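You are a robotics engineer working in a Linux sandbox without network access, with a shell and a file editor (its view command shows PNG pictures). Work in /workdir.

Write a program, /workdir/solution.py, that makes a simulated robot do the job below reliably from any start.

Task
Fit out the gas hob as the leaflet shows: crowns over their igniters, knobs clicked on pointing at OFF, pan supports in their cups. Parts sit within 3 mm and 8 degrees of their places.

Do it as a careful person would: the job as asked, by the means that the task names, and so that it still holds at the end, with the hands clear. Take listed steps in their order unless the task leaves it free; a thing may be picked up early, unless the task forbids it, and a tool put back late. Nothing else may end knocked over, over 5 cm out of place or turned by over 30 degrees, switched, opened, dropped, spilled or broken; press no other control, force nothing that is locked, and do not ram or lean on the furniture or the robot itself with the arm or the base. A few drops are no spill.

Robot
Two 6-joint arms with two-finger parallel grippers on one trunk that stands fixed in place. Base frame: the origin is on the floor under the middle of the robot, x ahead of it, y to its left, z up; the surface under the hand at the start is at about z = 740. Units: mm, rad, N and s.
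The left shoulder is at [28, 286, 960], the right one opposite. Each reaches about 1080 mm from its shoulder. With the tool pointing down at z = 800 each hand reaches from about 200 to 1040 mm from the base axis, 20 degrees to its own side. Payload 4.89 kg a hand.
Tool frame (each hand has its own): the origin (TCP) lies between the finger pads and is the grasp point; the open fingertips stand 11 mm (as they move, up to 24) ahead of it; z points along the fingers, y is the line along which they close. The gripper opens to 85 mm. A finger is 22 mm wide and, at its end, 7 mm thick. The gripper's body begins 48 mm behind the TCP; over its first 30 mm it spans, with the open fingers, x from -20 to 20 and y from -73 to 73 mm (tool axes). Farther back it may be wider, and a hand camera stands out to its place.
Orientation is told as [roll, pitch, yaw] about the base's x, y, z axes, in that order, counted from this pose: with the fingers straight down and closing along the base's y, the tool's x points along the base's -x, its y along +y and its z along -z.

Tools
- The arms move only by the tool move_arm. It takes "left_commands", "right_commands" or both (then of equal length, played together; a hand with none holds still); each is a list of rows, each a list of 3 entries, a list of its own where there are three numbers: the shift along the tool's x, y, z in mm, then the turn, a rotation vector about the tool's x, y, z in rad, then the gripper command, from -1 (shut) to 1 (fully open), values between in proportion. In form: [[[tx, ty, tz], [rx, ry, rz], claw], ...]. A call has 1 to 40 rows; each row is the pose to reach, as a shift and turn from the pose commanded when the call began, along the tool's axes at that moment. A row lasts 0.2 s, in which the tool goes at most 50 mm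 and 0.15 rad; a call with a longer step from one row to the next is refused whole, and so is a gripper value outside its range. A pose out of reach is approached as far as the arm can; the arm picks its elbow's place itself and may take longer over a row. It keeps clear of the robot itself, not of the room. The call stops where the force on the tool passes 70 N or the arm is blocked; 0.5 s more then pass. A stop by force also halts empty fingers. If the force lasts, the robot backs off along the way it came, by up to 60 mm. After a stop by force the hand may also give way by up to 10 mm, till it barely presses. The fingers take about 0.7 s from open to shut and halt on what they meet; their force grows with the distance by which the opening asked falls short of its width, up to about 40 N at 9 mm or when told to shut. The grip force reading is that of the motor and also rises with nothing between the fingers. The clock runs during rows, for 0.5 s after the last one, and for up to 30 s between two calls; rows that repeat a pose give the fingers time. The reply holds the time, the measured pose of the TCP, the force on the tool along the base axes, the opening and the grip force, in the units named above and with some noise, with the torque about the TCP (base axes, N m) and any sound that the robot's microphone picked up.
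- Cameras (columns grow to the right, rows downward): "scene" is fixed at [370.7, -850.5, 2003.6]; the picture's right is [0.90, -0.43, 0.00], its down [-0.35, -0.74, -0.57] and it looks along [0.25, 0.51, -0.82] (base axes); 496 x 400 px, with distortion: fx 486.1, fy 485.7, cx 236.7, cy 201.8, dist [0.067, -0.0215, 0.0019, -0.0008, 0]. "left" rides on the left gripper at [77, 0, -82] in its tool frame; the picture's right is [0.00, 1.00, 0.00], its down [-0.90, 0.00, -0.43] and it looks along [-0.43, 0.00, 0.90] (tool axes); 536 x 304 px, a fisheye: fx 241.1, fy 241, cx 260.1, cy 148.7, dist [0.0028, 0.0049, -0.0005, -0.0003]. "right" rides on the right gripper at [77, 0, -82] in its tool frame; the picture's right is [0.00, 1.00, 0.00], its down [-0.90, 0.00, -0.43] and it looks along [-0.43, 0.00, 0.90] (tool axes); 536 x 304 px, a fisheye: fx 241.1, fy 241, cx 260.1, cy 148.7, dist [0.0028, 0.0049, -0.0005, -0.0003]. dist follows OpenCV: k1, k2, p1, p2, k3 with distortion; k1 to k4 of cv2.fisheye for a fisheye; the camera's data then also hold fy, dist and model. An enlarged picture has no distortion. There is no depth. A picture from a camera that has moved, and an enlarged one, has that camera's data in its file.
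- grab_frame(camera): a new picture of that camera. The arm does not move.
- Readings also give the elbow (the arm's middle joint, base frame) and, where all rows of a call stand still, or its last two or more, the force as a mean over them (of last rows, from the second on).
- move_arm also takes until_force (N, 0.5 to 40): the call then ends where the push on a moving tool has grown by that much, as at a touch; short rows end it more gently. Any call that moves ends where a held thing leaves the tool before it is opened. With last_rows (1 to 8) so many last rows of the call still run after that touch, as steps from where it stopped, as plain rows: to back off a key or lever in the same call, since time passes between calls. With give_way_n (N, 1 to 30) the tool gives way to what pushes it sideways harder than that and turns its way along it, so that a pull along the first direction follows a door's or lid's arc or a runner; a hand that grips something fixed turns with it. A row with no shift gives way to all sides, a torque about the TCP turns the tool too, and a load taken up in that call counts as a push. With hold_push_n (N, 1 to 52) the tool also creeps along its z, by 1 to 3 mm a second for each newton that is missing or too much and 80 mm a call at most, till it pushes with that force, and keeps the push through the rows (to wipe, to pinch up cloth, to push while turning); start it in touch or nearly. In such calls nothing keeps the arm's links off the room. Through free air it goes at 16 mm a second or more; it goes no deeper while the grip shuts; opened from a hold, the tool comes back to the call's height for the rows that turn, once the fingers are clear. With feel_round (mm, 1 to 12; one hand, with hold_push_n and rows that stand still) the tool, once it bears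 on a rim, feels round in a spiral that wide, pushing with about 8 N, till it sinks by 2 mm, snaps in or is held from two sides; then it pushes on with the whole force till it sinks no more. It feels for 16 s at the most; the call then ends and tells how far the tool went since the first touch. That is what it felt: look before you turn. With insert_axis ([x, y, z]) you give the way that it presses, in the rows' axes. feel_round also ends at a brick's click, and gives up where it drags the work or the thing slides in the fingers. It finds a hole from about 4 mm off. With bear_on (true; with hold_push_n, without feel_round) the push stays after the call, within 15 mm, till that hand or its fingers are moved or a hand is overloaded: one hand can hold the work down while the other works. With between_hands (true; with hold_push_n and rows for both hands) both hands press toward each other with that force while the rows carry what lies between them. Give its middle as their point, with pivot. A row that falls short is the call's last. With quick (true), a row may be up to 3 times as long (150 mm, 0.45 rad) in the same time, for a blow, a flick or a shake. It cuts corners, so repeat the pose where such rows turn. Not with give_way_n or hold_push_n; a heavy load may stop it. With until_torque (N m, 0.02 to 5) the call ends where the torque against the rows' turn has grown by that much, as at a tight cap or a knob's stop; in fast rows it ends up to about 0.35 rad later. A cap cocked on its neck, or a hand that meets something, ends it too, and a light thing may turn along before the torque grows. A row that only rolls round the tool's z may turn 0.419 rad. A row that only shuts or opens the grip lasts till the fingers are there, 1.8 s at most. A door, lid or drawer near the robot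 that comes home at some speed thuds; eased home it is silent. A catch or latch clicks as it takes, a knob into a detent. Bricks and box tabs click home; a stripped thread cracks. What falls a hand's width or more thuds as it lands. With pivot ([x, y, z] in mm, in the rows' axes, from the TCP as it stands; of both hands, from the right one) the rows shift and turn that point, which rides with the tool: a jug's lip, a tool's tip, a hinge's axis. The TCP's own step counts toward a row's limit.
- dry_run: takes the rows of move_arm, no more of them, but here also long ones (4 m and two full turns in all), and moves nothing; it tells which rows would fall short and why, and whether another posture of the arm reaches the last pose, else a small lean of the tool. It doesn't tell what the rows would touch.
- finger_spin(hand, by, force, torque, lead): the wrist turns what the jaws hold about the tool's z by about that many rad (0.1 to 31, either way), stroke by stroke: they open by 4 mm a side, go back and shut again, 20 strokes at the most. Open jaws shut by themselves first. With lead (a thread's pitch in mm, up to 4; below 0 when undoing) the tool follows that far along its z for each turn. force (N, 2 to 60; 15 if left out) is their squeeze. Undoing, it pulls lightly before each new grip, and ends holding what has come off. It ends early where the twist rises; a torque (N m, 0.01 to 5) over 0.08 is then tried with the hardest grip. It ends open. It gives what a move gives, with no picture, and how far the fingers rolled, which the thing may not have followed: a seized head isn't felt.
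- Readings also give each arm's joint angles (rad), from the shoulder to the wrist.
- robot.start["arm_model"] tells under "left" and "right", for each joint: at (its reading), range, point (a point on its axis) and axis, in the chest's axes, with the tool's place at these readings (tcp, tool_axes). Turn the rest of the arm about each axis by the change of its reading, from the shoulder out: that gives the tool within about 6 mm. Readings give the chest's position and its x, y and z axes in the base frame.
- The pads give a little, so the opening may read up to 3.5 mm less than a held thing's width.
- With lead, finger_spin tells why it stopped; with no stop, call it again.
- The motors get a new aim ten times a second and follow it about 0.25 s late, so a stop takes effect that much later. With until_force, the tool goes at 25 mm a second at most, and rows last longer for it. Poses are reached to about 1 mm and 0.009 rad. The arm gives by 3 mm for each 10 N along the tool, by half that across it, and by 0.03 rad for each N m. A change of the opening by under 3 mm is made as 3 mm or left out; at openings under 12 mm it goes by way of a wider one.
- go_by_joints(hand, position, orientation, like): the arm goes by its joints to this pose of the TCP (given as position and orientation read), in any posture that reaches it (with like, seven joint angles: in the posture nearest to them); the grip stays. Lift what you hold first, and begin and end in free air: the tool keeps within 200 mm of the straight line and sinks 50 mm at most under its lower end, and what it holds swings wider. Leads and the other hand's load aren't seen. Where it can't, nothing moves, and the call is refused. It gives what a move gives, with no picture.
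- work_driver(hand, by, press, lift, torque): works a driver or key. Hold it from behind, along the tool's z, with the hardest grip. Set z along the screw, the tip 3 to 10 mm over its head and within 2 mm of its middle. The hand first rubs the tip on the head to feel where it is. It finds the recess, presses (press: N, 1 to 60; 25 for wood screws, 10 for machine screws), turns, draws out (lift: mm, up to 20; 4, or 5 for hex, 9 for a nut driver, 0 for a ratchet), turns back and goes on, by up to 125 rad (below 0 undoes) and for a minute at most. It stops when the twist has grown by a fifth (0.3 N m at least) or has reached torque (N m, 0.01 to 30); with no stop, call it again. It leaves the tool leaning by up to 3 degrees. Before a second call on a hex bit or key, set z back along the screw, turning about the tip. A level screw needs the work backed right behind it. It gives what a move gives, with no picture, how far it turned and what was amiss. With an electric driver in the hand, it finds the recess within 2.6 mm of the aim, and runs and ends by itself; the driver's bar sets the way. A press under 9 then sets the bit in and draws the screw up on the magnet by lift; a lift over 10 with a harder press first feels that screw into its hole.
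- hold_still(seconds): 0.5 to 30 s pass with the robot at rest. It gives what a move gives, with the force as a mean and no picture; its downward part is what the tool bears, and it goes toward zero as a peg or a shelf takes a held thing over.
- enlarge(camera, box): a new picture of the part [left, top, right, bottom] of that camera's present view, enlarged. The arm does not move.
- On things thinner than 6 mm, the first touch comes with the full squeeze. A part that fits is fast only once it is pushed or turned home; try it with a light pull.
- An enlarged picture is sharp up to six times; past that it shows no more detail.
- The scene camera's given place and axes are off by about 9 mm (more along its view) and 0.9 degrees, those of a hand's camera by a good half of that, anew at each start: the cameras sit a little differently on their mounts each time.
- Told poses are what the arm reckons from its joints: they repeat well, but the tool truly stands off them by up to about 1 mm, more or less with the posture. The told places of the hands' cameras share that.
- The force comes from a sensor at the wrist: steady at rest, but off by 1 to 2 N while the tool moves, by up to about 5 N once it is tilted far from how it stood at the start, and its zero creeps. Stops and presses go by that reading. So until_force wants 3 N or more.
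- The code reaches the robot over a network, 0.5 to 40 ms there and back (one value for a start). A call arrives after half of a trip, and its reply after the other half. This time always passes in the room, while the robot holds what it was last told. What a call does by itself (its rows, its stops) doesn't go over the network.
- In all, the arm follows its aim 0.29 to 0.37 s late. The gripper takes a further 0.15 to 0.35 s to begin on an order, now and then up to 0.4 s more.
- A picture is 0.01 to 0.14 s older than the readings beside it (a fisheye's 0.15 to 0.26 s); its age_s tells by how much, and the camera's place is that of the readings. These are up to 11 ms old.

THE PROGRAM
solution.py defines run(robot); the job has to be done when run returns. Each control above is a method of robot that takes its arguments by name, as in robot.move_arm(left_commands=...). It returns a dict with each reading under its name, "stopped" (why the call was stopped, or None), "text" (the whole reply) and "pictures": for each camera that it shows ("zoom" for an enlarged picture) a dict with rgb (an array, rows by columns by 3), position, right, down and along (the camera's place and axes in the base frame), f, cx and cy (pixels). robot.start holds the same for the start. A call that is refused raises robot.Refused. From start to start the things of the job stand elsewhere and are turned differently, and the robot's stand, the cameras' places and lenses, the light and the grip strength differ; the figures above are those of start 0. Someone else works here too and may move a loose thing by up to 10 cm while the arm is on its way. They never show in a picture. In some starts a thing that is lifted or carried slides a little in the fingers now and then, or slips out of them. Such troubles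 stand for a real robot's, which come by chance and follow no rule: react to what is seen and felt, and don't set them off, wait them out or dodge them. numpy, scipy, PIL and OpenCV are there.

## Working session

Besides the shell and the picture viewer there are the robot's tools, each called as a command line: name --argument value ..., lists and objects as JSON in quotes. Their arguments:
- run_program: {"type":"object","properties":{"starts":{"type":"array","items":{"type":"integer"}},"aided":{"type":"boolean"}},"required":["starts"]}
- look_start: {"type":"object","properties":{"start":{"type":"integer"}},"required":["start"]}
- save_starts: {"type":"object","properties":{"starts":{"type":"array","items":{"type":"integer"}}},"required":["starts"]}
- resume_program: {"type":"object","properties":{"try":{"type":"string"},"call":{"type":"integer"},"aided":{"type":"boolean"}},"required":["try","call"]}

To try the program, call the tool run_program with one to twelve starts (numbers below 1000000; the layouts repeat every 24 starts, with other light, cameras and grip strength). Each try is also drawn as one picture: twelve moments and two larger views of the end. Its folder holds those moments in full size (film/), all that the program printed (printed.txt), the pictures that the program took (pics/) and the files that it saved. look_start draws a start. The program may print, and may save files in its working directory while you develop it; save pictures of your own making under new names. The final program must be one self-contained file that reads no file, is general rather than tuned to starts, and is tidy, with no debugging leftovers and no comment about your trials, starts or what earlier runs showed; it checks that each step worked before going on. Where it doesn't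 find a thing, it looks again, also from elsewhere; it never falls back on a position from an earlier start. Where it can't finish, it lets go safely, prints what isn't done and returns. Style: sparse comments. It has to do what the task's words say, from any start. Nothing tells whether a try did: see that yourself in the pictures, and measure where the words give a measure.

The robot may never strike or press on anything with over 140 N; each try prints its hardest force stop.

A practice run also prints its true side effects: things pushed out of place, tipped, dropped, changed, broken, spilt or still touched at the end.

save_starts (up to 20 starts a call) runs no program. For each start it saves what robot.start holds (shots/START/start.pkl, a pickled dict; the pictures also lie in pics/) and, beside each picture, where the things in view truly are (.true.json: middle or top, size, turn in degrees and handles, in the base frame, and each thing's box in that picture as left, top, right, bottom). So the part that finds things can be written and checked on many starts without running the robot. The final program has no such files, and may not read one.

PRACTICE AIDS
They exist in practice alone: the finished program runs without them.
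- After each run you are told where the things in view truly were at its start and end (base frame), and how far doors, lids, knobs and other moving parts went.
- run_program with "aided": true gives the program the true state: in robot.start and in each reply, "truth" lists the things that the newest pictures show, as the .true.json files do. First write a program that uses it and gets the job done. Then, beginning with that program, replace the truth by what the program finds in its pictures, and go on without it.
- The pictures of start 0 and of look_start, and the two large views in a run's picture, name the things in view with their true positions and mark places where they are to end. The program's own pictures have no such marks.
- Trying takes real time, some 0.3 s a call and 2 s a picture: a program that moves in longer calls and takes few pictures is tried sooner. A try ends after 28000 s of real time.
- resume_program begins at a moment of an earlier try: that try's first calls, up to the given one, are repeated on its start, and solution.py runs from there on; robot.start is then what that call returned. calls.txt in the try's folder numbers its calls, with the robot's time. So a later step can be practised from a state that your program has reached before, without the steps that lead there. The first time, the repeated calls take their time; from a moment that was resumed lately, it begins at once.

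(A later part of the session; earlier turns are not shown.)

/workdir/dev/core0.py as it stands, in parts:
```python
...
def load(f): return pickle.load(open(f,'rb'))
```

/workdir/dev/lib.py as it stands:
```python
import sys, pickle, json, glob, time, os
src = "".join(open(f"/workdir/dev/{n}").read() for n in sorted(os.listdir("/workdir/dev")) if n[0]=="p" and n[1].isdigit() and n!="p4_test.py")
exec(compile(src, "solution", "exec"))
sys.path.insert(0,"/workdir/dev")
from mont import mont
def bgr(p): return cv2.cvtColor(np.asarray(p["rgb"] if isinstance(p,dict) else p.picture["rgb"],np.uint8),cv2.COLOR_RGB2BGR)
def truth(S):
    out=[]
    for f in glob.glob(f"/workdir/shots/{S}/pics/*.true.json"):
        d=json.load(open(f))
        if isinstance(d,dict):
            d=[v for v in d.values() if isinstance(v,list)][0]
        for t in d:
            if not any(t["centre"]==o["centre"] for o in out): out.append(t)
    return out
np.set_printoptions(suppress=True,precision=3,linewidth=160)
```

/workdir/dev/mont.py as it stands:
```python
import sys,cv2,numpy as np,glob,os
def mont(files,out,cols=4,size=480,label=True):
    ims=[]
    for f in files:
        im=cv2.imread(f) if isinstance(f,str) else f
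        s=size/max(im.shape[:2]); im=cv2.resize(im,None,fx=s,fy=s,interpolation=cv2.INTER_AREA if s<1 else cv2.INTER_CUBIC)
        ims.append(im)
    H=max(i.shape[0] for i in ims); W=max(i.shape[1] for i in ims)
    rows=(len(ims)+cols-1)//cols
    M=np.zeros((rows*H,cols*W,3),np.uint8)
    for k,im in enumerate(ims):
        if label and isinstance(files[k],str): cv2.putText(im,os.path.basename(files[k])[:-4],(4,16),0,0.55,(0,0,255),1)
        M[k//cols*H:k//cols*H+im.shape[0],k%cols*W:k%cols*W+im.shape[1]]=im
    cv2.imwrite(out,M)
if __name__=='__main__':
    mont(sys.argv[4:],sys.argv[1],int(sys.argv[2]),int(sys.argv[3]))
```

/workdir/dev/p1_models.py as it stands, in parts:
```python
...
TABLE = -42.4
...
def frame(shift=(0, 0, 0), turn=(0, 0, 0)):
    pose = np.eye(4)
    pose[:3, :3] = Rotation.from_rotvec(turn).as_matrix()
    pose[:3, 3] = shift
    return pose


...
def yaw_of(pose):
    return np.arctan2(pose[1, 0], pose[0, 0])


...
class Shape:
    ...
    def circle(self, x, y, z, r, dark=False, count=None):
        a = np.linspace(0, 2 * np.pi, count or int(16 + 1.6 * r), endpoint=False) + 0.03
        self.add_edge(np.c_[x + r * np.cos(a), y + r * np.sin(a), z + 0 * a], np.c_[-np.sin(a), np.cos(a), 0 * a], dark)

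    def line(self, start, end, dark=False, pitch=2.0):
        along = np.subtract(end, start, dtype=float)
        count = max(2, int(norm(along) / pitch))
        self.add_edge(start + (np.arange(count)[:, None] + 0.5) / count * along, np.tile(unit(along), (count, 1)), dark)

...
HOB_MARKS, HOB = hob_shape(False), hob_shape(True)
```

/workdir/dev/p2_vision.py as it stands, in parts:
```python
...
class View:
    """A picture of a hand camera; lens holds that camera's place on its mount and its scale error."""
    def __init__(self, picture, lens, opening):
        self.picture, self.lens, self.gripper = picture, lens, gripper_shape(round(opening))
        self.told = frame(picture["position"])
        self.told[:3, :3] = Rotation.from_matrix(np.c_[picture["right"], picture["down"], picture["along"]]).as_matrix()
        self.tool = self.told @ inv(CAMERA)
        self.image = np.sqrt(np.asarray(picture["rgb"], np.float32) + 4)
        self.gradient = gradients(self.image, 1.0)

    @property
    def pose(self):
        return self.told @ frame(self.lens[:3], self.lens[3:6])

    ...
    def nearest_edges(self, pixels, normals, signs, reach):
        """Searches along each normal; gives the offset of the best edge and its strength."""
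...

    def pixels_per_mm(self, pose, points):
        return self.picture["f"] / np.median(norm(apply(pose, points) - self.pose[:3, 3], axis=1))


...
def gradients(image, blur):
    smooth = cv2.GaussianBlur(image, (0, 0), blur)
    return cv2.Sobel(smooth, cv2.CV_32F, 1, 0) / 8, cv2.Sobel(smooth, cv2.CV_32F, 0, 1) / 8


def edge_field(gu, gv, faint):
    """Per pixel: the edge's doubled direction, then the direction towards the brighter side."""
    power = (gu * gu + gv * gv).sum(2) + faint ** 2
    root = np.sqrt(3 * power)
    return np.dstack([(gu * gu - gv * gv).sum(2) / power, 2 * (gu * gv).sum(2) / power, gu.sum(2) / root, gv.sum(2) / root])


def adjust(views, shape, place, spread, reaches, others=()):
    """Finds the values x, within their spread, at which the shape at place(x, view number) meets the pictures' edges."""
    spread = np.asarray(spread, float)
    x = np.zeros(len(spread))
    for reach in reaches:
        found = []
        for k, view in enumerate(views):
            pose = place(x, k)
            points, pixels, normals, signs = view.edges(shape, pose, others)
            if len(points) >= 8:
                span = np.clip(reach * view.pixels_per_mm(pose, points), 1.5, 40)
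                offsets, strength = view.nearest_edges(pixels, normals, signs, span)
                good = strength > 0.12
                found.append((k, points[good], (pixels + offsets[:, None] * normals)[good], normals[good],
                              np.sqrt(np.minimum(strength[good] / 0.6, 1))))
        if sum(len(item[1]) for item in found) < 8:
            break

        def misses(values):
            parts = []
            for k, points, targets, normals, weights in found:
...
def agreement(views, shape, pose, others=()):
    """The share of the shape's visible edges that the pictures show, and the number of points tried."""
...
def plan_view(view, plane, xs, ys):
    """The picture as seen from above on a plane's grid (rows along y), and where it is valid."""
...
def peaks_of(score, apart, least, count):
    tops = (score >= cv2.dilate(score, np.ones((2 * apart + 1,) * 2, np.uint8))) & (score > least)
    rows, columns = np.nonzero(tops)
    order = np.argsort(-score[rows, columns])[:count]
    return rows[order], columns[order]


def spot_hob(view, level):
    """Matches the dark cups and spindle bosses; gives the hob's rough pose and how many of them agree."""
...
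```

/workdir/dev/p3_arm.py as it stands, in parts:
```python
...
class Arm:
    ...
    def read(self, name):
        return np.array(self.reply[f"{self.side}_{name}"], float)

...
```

View /workdir/v/a.png

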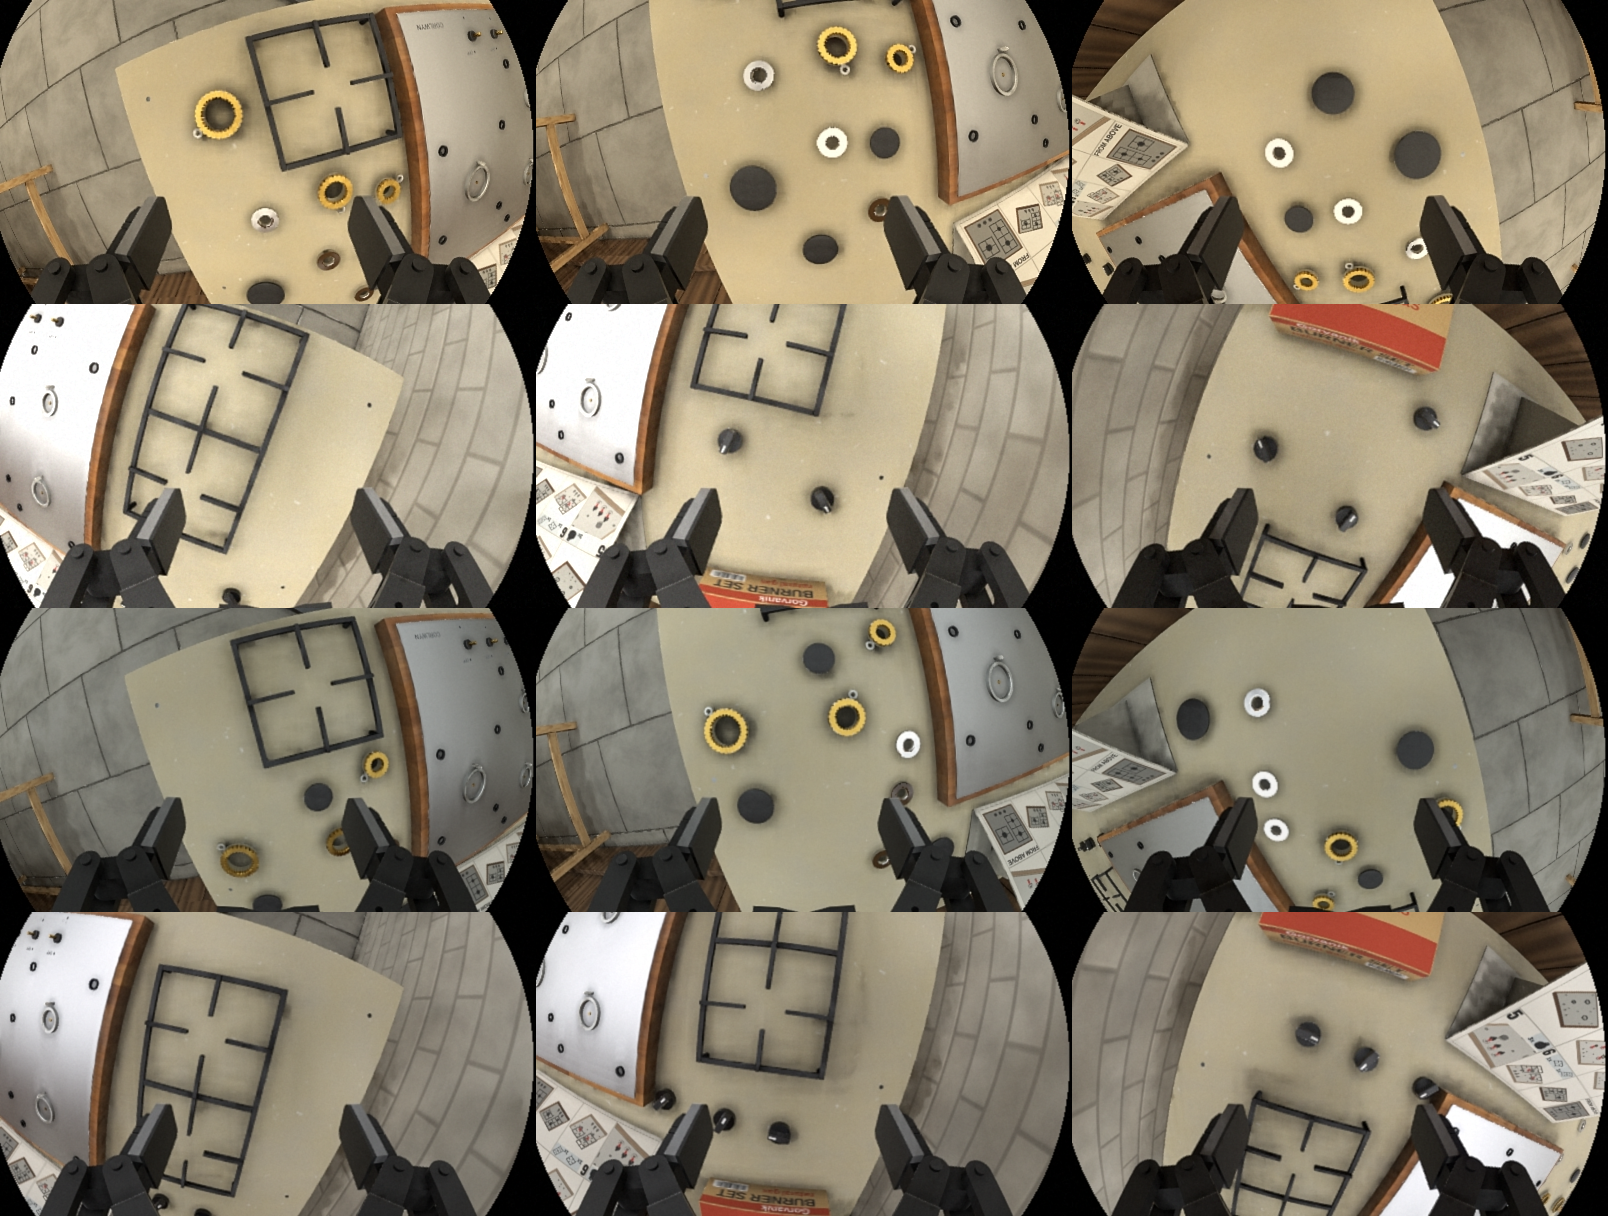

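View /workdir/v/b.png

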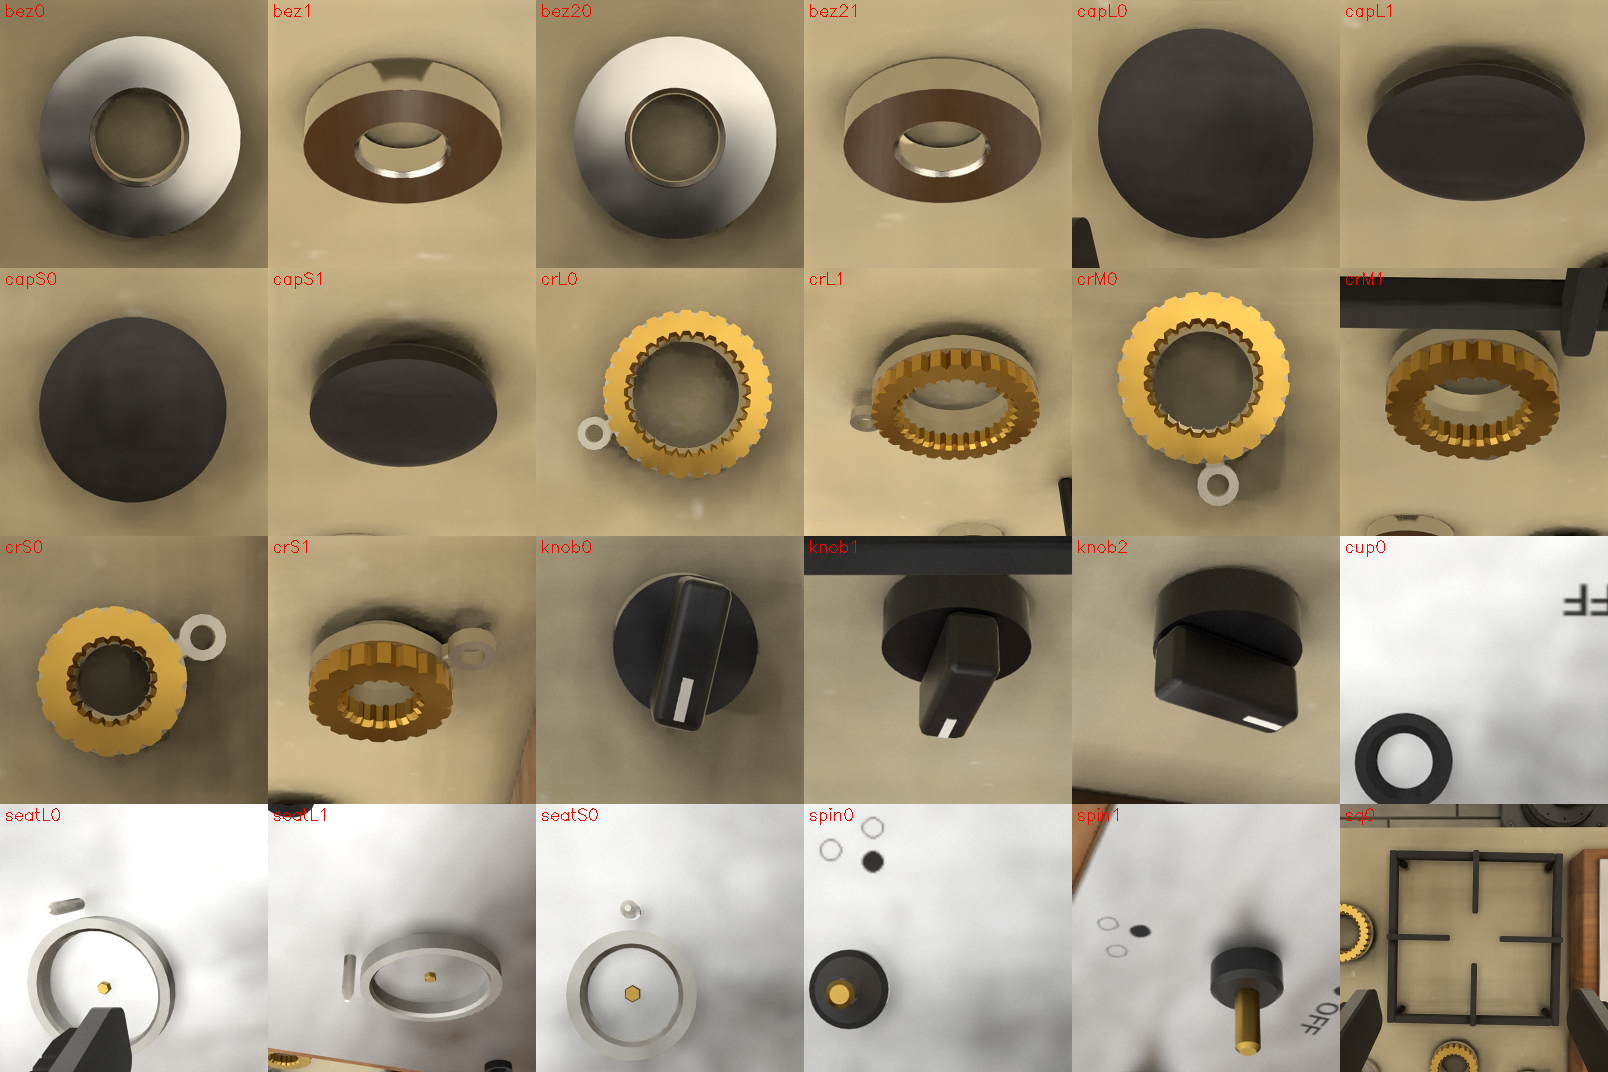

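```bash
cd /workdir; python3 - <<'EOF'
s=open("dev/p2_vision.py").read()
s=s.replace('''    def pixels_per_mm(self, pose, points):''','''    def best_shift(self, pixels, normals, signs, span):
        """The shift in pixels, within the span, that lays edge points best on the picture's edges, and its score."""
        step = int(np.clip(span / 12, 1, 4))
        if step not in self.fields:
            small = cv2.resize(self.image, None, fx=1 / step, fy=1 / step, interpolation=cv2.INTER_AREA)
            self.fields[step] = edge_field(*gradients(small, 1.0), 0.5)
        cells = int(min(span / step, 60)) + 1
        field = cv2.copyMakeBorder(self.fields[step], *[cells + 1] * 4, cv2.BORDER_CONSTANT)
        nu, nv = normals.T
        weights = np.c_[nu * nu - nv * nv, 2 * nu * nv, signs * nu, signs * nv] / (1 + np.abs(signs))[:, None]
        places = np.rint((pixels + 0.5) / step + 0.5).astype(int)
        score = sum(field[v:v + 2 * cells + 1, u:u + 2 * cells + 1] @ w for (u, v), w in zip(places, weights.astype(np.float32)))
        _, best, _, at = cv2.minMaxLoc(score)
        return (np.array(at) - cells) * step, best / len(pixels)

    def pixels_per_mm(self, pose, points):''')
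s=s.replace('''        self.gradient = gradients(self.image, 1.0)
''','''        self.gradient, self.fields = gradients(self.image, 1.0), {}
''')
s=s.replace('''                span = np.clip(reach * view.pixels_per_mm(pose, points), 1.5, 40)
                offsets, strength = view.nearest_edges(pixels, normals, signs, span)
''','''                span = max(reach * view.pixels_per_mm(pose, points), 1.5)
                if reach > 3:
                    shift, score = view.best_shift(pixels, normals, signs, span)
                    offsets, strength = normals @ shift, np.full(len(points), score)
                else:
                    offsets, strength = view.nearest_edges(pixels, normals, signs, span)
''')
s+='''

def calibrate(views, hob):
    """Fits the camera's place on its mount, and the hob's pose, to pairs of pictures from several sides."""
    lens = views[0].lens
    stands = (len(views) + 1) // 2

    def place(x, k):
        lens[:] = x[:7]
        return frame(x[11:].reshape(-1, 3)[k // 2]) @ hob @ frame(x[7:10], (0, 0, x[10]))

    x = adjust(views, HOB_MARKS, place, [4, 4, 7] + [0.006] * 3 + [0.005, 15, 15, 5, 0.03] + [0.06] * 3 * stands,
               (28, 12, 6, 3, 1.5, 0.8, 0.5, 0.5))
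    return hob @ frame(x[7:10], (0, 0, x[10])), [agreement([view], HOB_MARKS, place(x, k)) for k, view in enumerate(views)]
'''
open("dev/p2_vision.py","w").write(s)
EOF
cat > /tmp/a.py <<'EOF'
exec(open("/workdir/dev/lib.py").read())
cal={}
for S in (0,1,3,5,6,12,13,15,17,18,23,39):
    d=pickle.load(open(f"runs/007_start{S}/data.pkl","rb"))
    for side in ("right","left"):
        t=time.time()
        lens=np.zeros(7)
        views=[View(p,lens,85) for p in d[side]]
        hob,ag=calibrate(views,d["hob"])
        cal[S,side]=lens.copy(),hob
        print(S,side[0],lens[:3].round(1),(lens[3:]*1000).round(1),hob[:3,3].round(2),round(yaw_of(hob)*1000,1)," ".join("%d"%(a*100) for a,n in ag),"%.1fs"%(time.time()-t))
pickle.dump(cal,open("dev/cal.pkl","wb"))
EOF
python3 /tmp/a.py
```

```text
0 r [ 1.   0.5 11.8] [-0.7 -3.7  3.6 -1. ] [715.22  14.43 782.95] -0.7 100 100 98 97 99 96 94 96 96 97 92 99 99 100 1.7s
0 l [-4.2  3.8  2.6] [-0.1 -3.9 -1.7 -2.2] [714.05  14.11 782.02] -2.6 100 94 98 98 95 97 98 97 98 98 98 92 98 99 1.4s
1 r [  1.7  -2.8 -11.2] [-8.6  0.2  3.2 -0.5] [714.99  14.67 782.45] -0.9 97 100 98 92 97 91 94 92 98 99 85 95 95 94 1.4s
1 l [ 0.5  3.7 -0.7] [ 8.3 -1.3  7.2 -2.4] [716.06  15.31 782.49] 0.7 99 98 99 97 97 99 95 96 95 97 97 90 99 96 1.4s
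3 r [ 0.5 -4.6  5.6] [-1.2  3.7 -9.5 -1.1] [715.27  13.87 782.98] -0.8 98 97 97 94 99 96 96 90 98 100 91 98 100 100 1.4s
3 l [ 1.3 -4.2 11.5] [ 7.9  7.2  6.3 -1.9] [714.67  14.09 782.49] -1.5 98 96 100 99 91 96 97 80 83 97 96 96 94 98 1.4s
5 r [-3.5 -0.2 10.7] [-3.3 -4.3  0.8  0.1] [714.88  14.47 783.11] -0.8 100 100 97 98 100 98 87 99 98 99 92 98 100 100 1.4s
5 l [ 0.8 -1.4  1.9] [ 1.9  7.3  0.8 -2.9] [715.5   15.15 782.82] 0.8 98 100 99 96 95 87 94 94 94 97 96 94 100 96 1.4s
6 r [-1.2  4.8  6.4] [ 6.4 -1.1 -7.7  0.5] [715.87 114.15 783.53] -2.5 99 100 96 98 99 99 98 99 96 100 98 99 100 100 1.4s
6 l [-0.7 -6.5  5.4] [-1.1  7.6  0.4 -2.6] [713.94 113.86 781.76] -0.7 100 99 100 99 98 97 99 98 97 100 99 99 99 94 1.5s
12 r [ 2.3  0.  -7.1] [ 0.6  3.8  4.7 -2.9] [565.57 414.66 783.58] -0.2 93 91 96 93 97 94 95 98 94 95 91 95 88 99 1.4s
12 l [ 2.  -0.1 -3. ] [4.2 2.4 0.8 0.8] [564.91 415.6  781.5 ] -0.6 99 100 0 0 95 98 0 0 98 99 99 95 99 96 1.0s
13 r [-2.5  0.6 -4.4] [-0.4  2.8 -7.6 -0.1] [715.53  14.06 782.69] -1.2 99 100 98 97 98 95 97 95 98 98 95 98 100 100 1.4s
13 l [0.6 0.2 1.1] [-2.9  3.4 -1.7 -1.4] [714.42  14.85 781.79] -0.3 100 99 100 97 96 97 96 95 97 99 97 93 99 96 1.4s
15 r [ 3.3  1.4 -5.5] [-4.5 -5.3  1.9  0.7] [714.72 -34.37 784.33] 0.0 99 100 100 97 98 96 94 94 98 99 92 95 100 100 1.4s
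15 l [-1.8 -2.4 -3.5] [ 3.2  3.4  4.9 -1.1] [715.95 -36.18 782.04] 1.5 98 100 95 89 88 87 92 90 92 95 88 87 96 87 1.4s
17 r [3.8 0.5 7.1] [-0.8  5.3  0.1 -0.6] [714.98 -34.66 783.58] 0.0 100 100 98 98 97 97 97 97 97 98 96 98 99 100 1.4s
17 l [ 6.4  2.8 -0.2] [ 2.2 -1.1  2.2 -1.4] [716.82 -33.53 781.3 ] -0.8 100 99 100 99 98 99 96 94 98 99 97 94 99 99 1.4s
18 r [ 0.1 -1.6 -0.7] [ 5.3 -2.1 -4.5 -1.5] [715.93 -85.25 783.05] -1.1 100 100 99 98 99 97 96 100 98 98 97 98 100 99 1.4s
18 l [ 1.4 -5.3 -5.8] [ -3.3 -14.3   6.1  -0.4] [714.96 -85.73 782.89] -1.3 100 100 100 97 98 100 93 99 92 100 99 94 98 98 1.4s
23 r [ 2.2 -4.3  3.3] [ 3.9 -7.9 -3.2 -2.4] [714.78 -34.49 782.34] 1.1 100 100 98 99 99 97 97 97 99 100 92 96 99 100 1.4s
23 l [-5.5  0.9 10. ] [ 9.8  7.3 -6.4 -0.9] [715.52 -36.45 781.98] -0.8 100 99 100 97 96 97 96 96 98 100 98 95 98 98 1.4s
39 r [ 2.3  1.  11.7] [-3.3 -0.4  8.3 -1.5] [715.23 -35.29 782.4 ] -0.2 100 100 99 98 99 98 98 93 98 100 98 98 99 100 1.4s
39 l [ 4.5 -3.8  5.4] [-2.7 -0.7  0.8 -0.8] [714.35 -34.31 782.41] -0.9 100 99 100 98 96 95 99 100 97 100 98 97 99 96 1.4s
```

```bash
cd /workdir; cat >> dev/p2_vision.py <<'EOF'


def ground_grid(view, level, pitch):
    """Grid lines round the place that the camera looks at, and the cells that it sees steeply enough."""
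    eye = view.pose[:3, 3]
    reach = 1.15 * (eye[2] - level)
    xs, ys = (np.arange(eye[k] - reach, eye[k] + reach, pitch) for k in (0, 1))
    return xs, ys, np.hypot(*np.meshgrid(xs - eye[0], ys - eye[1])) < reach


def round_spots(view, level):
    """Places on a level where the picture shows something round: x, y, radius and score."""
    pitch = 1.5
    xs, ys, steep = ground_grid(view, level, pitch)
    image, valid = plan_view(view, frame((0, 0, level)), xs, ys)
    field = edge_field(*gradients(image, 1.0), 0.5) * valid[..., None]
    x, y = np.meshgrid(*[np.arange(-27, 28) * pitch] * 2)
    radii, scores = np.arange(17, 37, 2.0), []
    for r in radii:
        ring = np.exp(-((np.hypot(x, y) - r) / pitch) ** 2) * np.exp(2j * np.arctan2(y, x))
        ring /= np.abs(ring).sum()
        scores.append(cv2.filter2D(field[..., 0], -1, ring.real) + cv2.filter2D(field[..., 1], -1, ring.imag))
    score, size = np.max(scores, 0) * valid * steep, radii[np.argmax(scores, 0)]
    return [(xs[j], ys[i], size[i, j], score[i, j]) for i, j in zip(*peaks_of(score, 16, 0.3, 30))]
EOF
cat > /tmp/a.py <<'EOF'
exec(open("/workdir/dev/lib.py").read())
cal=pickle.load(open("dev/cal.pkl","rb"))
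for S in (0,1,3,5,6,12,13,15,17,18,23,39):
    d=pickle.load(open(f"runs/007_start{S}/data.pkl","rb"))
    T=[t for t in truth(S) if "support" not in t["name"]]
    best={k:[] for k in range(len(T))}; false=[]
    t0=time.time()
    for side in ("right","left"):
        lens,hob=cal[S,side]
        for p in d[side+"_survey"]:
            v=View(p,lens,85)
            for x,y,r,s in round_spots(v,752):
                ds=[np.hypot(x-t["centre"][0],y-t["centre"][1]) for t in T]
                k=np.argmin(ds)
                if ds[k]<16: best[k].append((s,r,ds[k]))
                else: false.append((round(float(s),2),int(x-hob[0,3]),int(y-hob[1,3])))
    print(S,len(T),"%.1fs"%(time.time()-t0)," ".join("%s:%s"%(T[k]["name"][0]+T[k]["name"].split()[-1][:2], "%d/%d"%(100*max(b)[0],max(b)[1]) if b else "--") for k,b in best.items()))
    print("   false",len(false),sorted(false)[::-1][:7])
EOF
python3 /tmp/a.py
```

```text
0 12 1.3s scr:80/21 sca:88/23 mcr:91/19 mca:87/29 lcr:88/23 lca:85/35 kbe:89/21 kbe:90/21 kbe:83/21 hkn:67/19 hkn:67/19 hkn:83/19
   false 33 [(0.41, 142, 76), (0.38, 45, 450), (0.37, 307, 177), (0.37, 10, -168), (0.36, 251, 169), (0.36, -14, -164), (0.36, -104, 407)]
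1 12 1.7s scr:80/21 sca:85/23 mcr:93/17 mca:83/29 lcr:91/23 lca:84/35 kbe:87/21 kbe:45/17 kbe:88/21 hkn:69/19 hkn:66/19 hkn:72/19
   false 25 [(0.62, 143, 68), (0.56, -26, 78), (0.4, 76, -71), (0.4, -218, 238), (0.39, 98, 448), (0.37, 8, -169), (0.37, -13, -164)]
3 12 1.2s scr:78/21 sca:84/23 mcr:92/17 mca:81/29 lcr:91/23 lca:82/35 kbe:88/21 kbe:83/21 kbe:90/21 hkn:60/21 hkn:77/19 hkn:69/17
   false 24 [(0.44, 142, 67), (0.42, -28, 78), (0.39, 253, 172), (0.36, 312, 170), (0.35, 175, -166), (0.35, 101, 447), (0.35, 8, -166)]
5 12 1.3s scr:82/21 sca:86/23 mcr:93/17 mca:81/29 lcr:88/25 lca:87/35 kbe:91/21 kbe:91/21 kbe:91/21 hkn:68/21 hkn:73/19 hkn:73/19
   false 26 [(0.4, 76, -71), (0.39, 253, 235), (0.37, 236, 166), (0.37, -119, 163), (0.37, -218, -226), (0.36, 255, -236), (0.36, -13, -164)]
6 12 1.3s scr:82/21 sca:86/23 mcr:93/17 mca:86/29 lcr:91/25 lca:85/35 kbe:93/21 kbe:93/21 kbe:90/21 hkn:69/19 hkn:76/19 hkn:71/19
   false 34 [(0.62, 144, 68), (0.55, -27, 75), (0.39, -111, 586), (0.38, -216, -225), (0.36, 237, 169), (0.36, 7, 329), (0.36, -14, -162)]
12 12 1.3s scr:79/21 sca:86/23 mcr:93/17 mca:79/29 lcr:90/23 lca:84/35 kbe:61/23 kbe:85/21 kbe:87/21 hkn:75/19 hkn:78/19 hkn:67/19
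   false 37 [(0.39, 225, 175), (0.38, 83, 435), (0.38, -295, -382), (0.38, -299, -440), (0.37, 234, 170), (0.36, 322, 161), (0.35, 142, -163)]
13 12 1.3s scr:81/21 sca:84/23 mcr:93/17 mca:83/29 lcr:89/25 lca:83/35 kbe:88/21 kbe:91/21 kbe:88/21 hkn:49/17 hkn:68/19 hkn:71/21
   false 30 [(0.5, 141, 76), (0.49, -28, 77), (0.41, 129, 468), (0.39, 75, -72), (0.37, 497, 162), (0.37, -217, -225), (0.36, 245, 175)]
15 12 1.3s scr:80/21 sca:61/23 mcr:94/17 mca:80/29 lcr:91/23 lca:78/35 kbe:43/17 kbe:90/21 kbe:89/21 hkn:67/19 hkn:72/19 hkn:76/19
   false 31 [(0.54, 143, 71), (0.49, -47, 74), (0.44, 75, -71), (0.4, -24, 77), (0.39, 253, 237), (0.38, 86, 467), (0.36, 234, 170)]
17 12 1.3s scr:78/21 sca:84/23 mcr:93/19 mca:85/29 lcr:91/25 lca:85/35 kbe:90/21 kbe:90/21 kbe:91/21 hkn:69/19 hkn:70/19 hkn:75/19
   false 34 [(0.38, 235, 166), (0.38, 143, 73), (0.38, 9, -168), (0.37, 72, -70), (0.37, -93, 297), (0.37, -201, 336), (0.36, 404, -198)]
18 12 1.3s scr:82/21 sca:83/23 mcr:94/17 mca:79/29 lcr:91/25 lca:85/35 kbe:93/21 kbe:93/21 kbe:87/21 hkn:66/19 hkn:75/19 hkn:70/21
   false 30 [(0.56, 76, -69), (0.41, 143, 76), (0.41, -27, 79), (0.38, 80, 454), (0.37, 9, -169), (0.35, 245, 175), (0.35, 233, 182)]
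23 12 1.3s scr:80/21 sca:82/23 mcr:94/17 mca:81/29 lcr:89/25 lca:84/35 kbe:90/21 kbe:79/21 kbe:61/21 hkn:72/19 hkn:74/19 hkn:67/19
   false 20 [(0.48, 141, 70), (0.41, -29, 77), (0.37, 245, 176), (0.36, 0, -162), (0.36, -120, 166), (0.35, 177, -166), (0.34, -180, 320)]
39 12 1.3s scr:75/21 sca:60/23 mcr:93/17 mca:86/29 lcr:89/25 lca:88/35 kbe:39/17 kbe:89/21 kbe:88/21 hkn:73/21 hkn:70/19 hkn:73/19
   false 35 [(0.43, 143, 77), (0.4, 250, 239), (0.38, 84, 468), (0.37, 7, -168), (0.36, 245, 177), (0.36, -219, 225), (0.35, 174, -166)]
```

```bash
cd /workdir; cat > /tmp/a.py <<'EOF'
exec(open("/workdir/dev/lib.py").read())
ims=[]
hobs={}
for S in range(24):
    st=pickle.load(open(f"shots/{S}/start.pkl","rb"))
    best=0
    for side in ("left","right"):
        p,c=spot_hob(View(st["pictures"][side],np.zeros(7),85),782.4)
        if c>best: hob,best=p,c
    hy=min([-85,-35,14.5,64.5,114.5,415],key=lambda y:abs(y-hob[1,3])); hx=715 if hy<400 else 565
    hobs[S]=(hx,hy)
    im=np.full((400,700,3),255,np.uint8)
    P=lambda x,y:(int(350-(y-hy)*0.5),int(270-(x-hx)*0.5))
    cv2.rectangle(im,P(hx-233,hy-233),P(hx+233,hy+233),(150,150,150),1)
    for by,c in ((420,(255,200,200)),(-420,(200,200,255))):
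        cv2.circle(im,P(60,by),int(915*0.5),c,2)
    T=truth(S)
    for t in T:
        x,y,_=t["centre"]; n=t["name"]
        if "support" in n:
            a=np.radians(t["yaw"]); w,h=t["size"][0]/2,t["size"][1]/2
            pts=[P(x+np.cos(a)*i*w-np.sin(a)*j*h,y+np.sin(a)*i*w+np.cos(a)*j*h) for i,j in ((1,1),(1,-1),(-1,-1),(-1,1))]
            cv2.polylines(im,[np.array(pts)],True,(0,0,0),2)
        else:
            col={"crown":(0,180,230),"cap":(50,50,50),"bezel":(200,100,0),"knob":(0,0,200)}[n.split()[-1]]
            cv2.circle(im,P(x,y),int(t["size"][0]/4),col,-1)
    cv2.putText(im,f"{S} n={len(T)} y={hy} ({hob[1,3]:.0f})",(280,260),0,0.8,(0,0,0),2)
    ims.append(im)
mont(ims,"v/a.png",4,440)
pickle.dump(hobs,open("dev/hobs.pkl","wb"))
EOF
python3 /tmp/a.py
```

```text
(no output)
```

View /workdir/v/a.png

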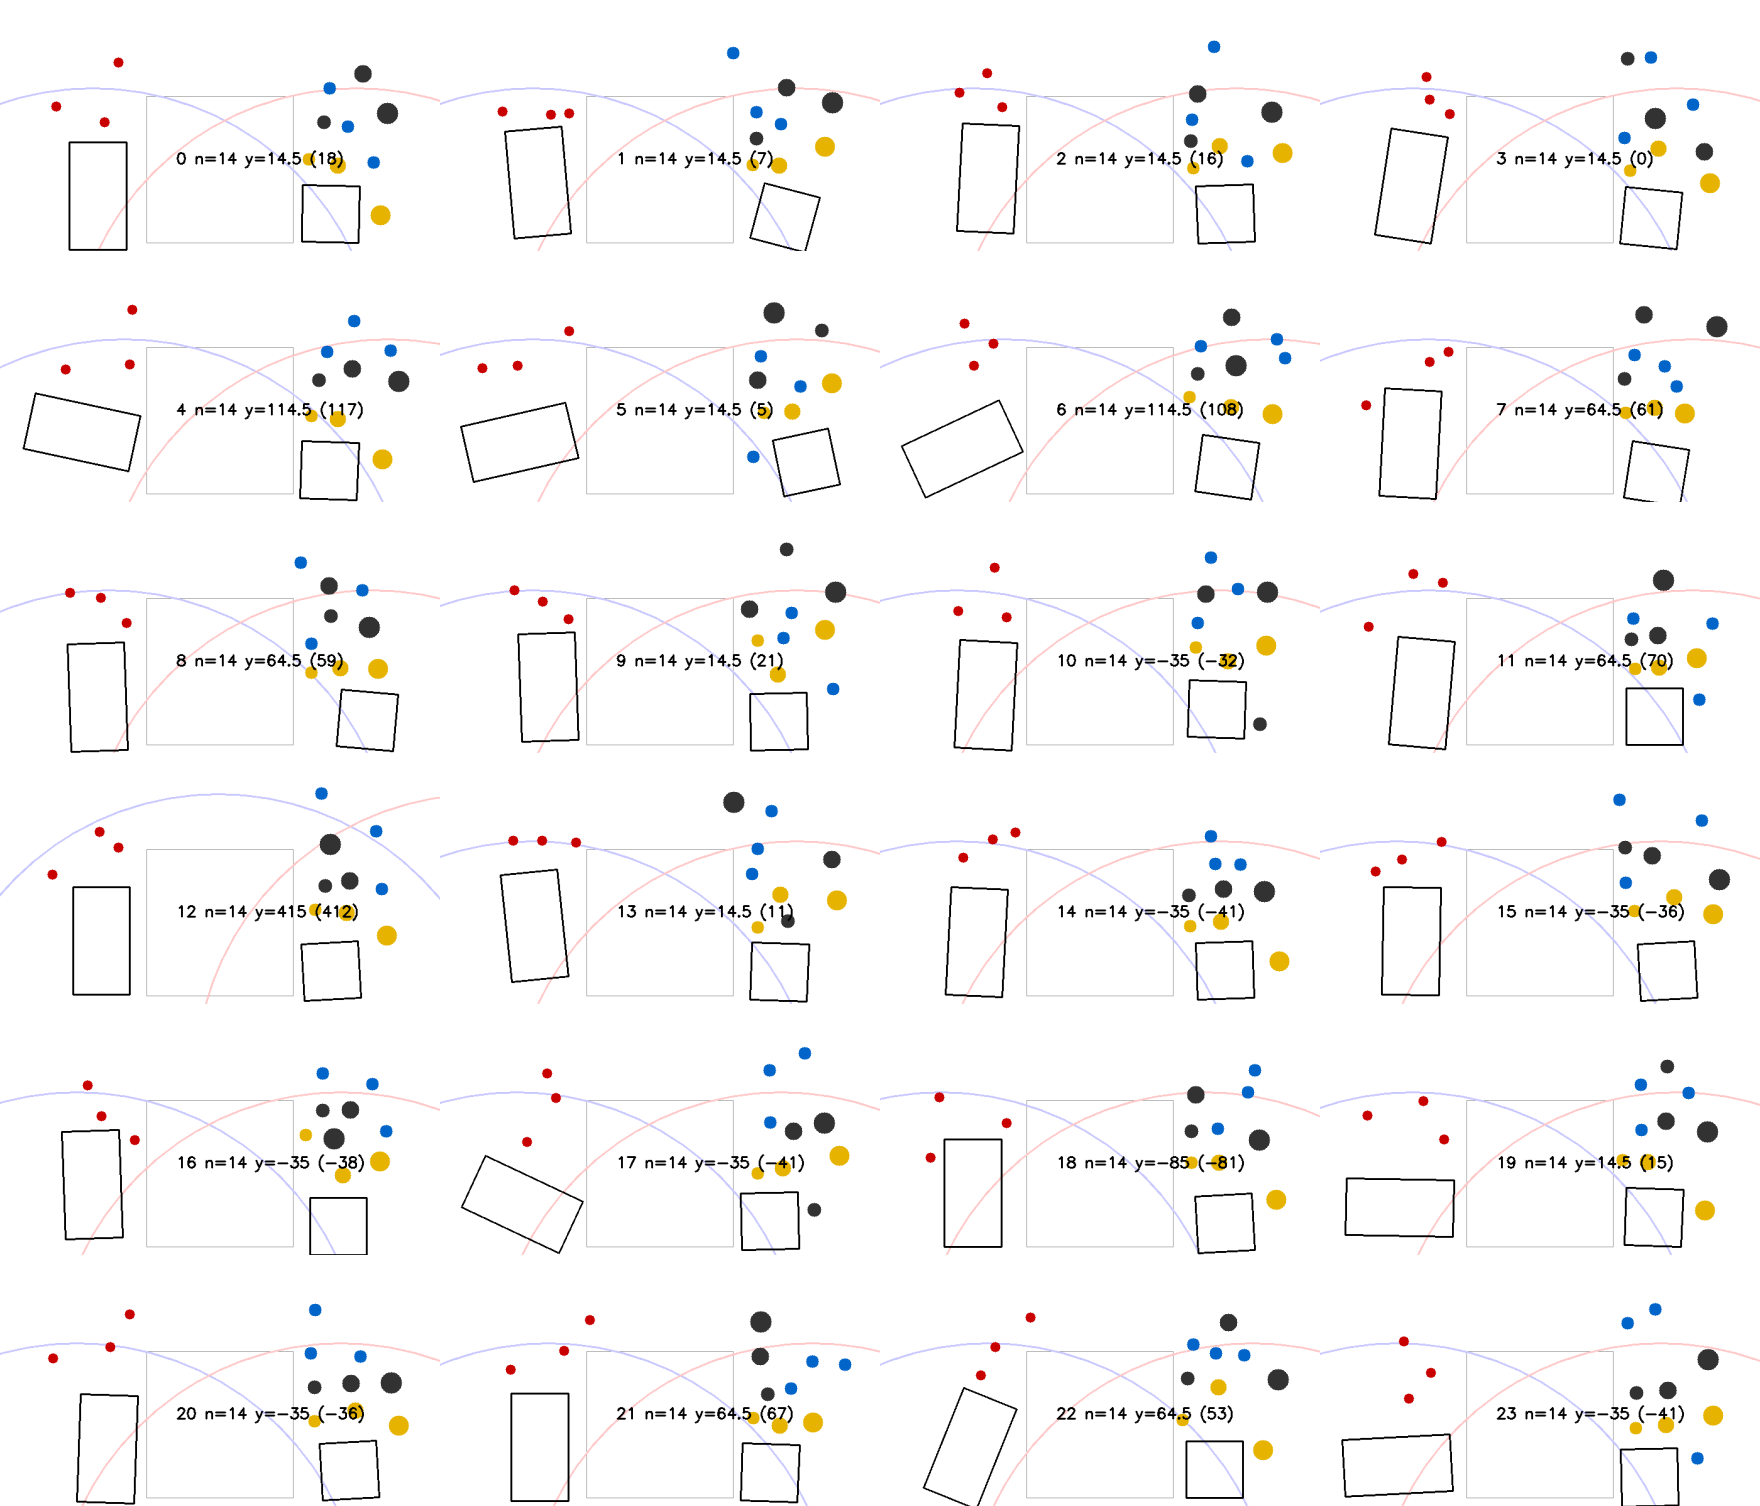

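```bash
cd /workdir; cat > /tmp/a.py <<'EOF'
exec(open("/workdir/dev/lib.py").read())
cal=pickle.load(open("dev/cal.pkl","rb"))
ims=[]
for S in (1,13,15,5,17,12):
    d=pickle.load(open(f"runs/007_start{S}/data.pkl","rb"))
    ims+=[bgr(d["right_survey"][2]),bgr(d["left_survey"][2]),bgr(d["scene"])[:304]]
mont(ims,"v/a.png",3,536)
EOF
python3 /tmp/a.py
```

```text
(no output)
```

View /workdir/v/a.png

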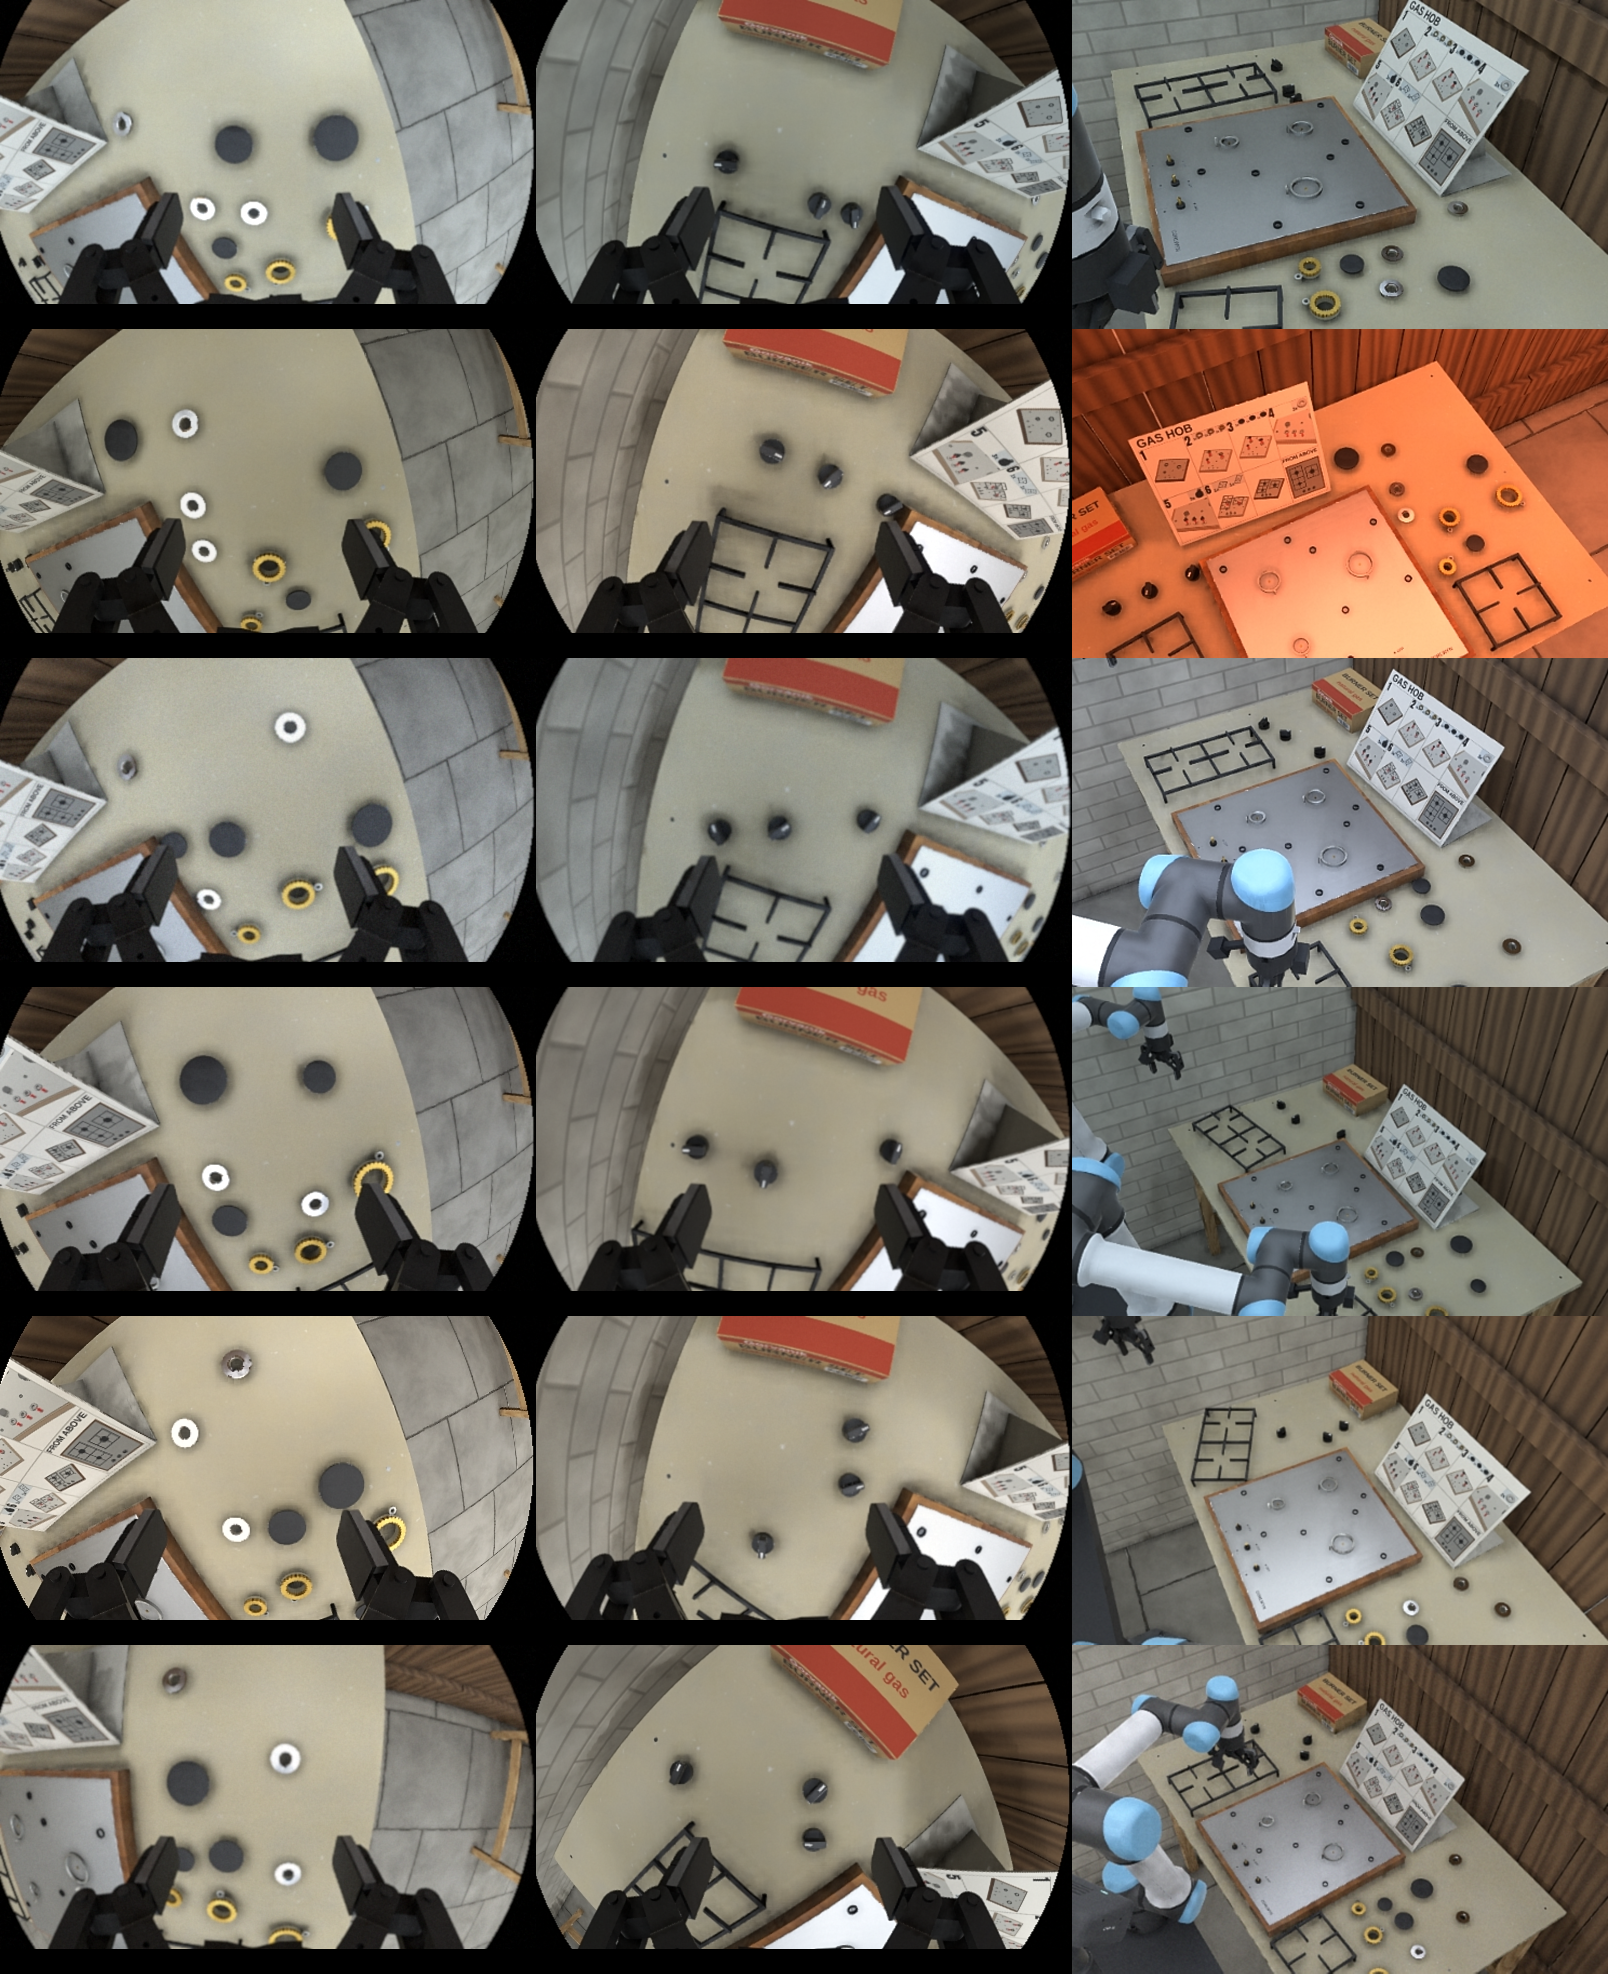

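```bash
cd /workdir; cat > /tmp/a.py <<'EOF'
exec(open("/workdir/dev/lib.py").read())
cal=pickle.load(open("dev/cal.pkl","rb"))
ims=[]
for S in (0,1,3,5,6,12,13,15,17,18,23,39):
    d=pickle.load(open(f"runs/007_start{S}/data.pkl","rb"))
    xs=np.arange(180,620,2.0); ys=np.arange(-420,760,2.0)
    out=np.zeros((len(ys),len(xs),3))
    for side in ("right","left"):
        lens,hob=cal[S,side]
        v=View(d[side+"_survey"][2],lens,85)
        im,valid=plan_view(v,hob@frame((0,0,TABLE)),xs,ys)
        m=(valid>0)&((ys[:,None]>0)==(side=="left"))
        out[m]=im[m]**2
    im=np.ascontiguousarray(out.clip(0,255).astype(np.uint8).transpose(1,0,2)[::-1,::-1,::-1])
    for y in range(-400,760,100): cv2.line(im,(int((760-y)/2),0),(int((760-y)/2),8),(255,0,0),1); cv2.putText(im,str(y),(int((760-y)/2)-12,20),0,0.35,(255,0,0))
    for x in range(200,620,100): cv2.line(im,(0,int((620-x)/2)),(8,int((620-x)/2)),(255,0,0),1); cv2.putText(im,str(x),(10,int((620-x)/2)+3),0,0.35,(255,0,0))
    cv2.putText(im,str(S),(400,200),0,0.8,(0,0,255),2)
    ims.append(im)
mont(ims,"v/a.png",3,590)
EOF
python3 /tmp/a.py
```

```text
(no output)
```

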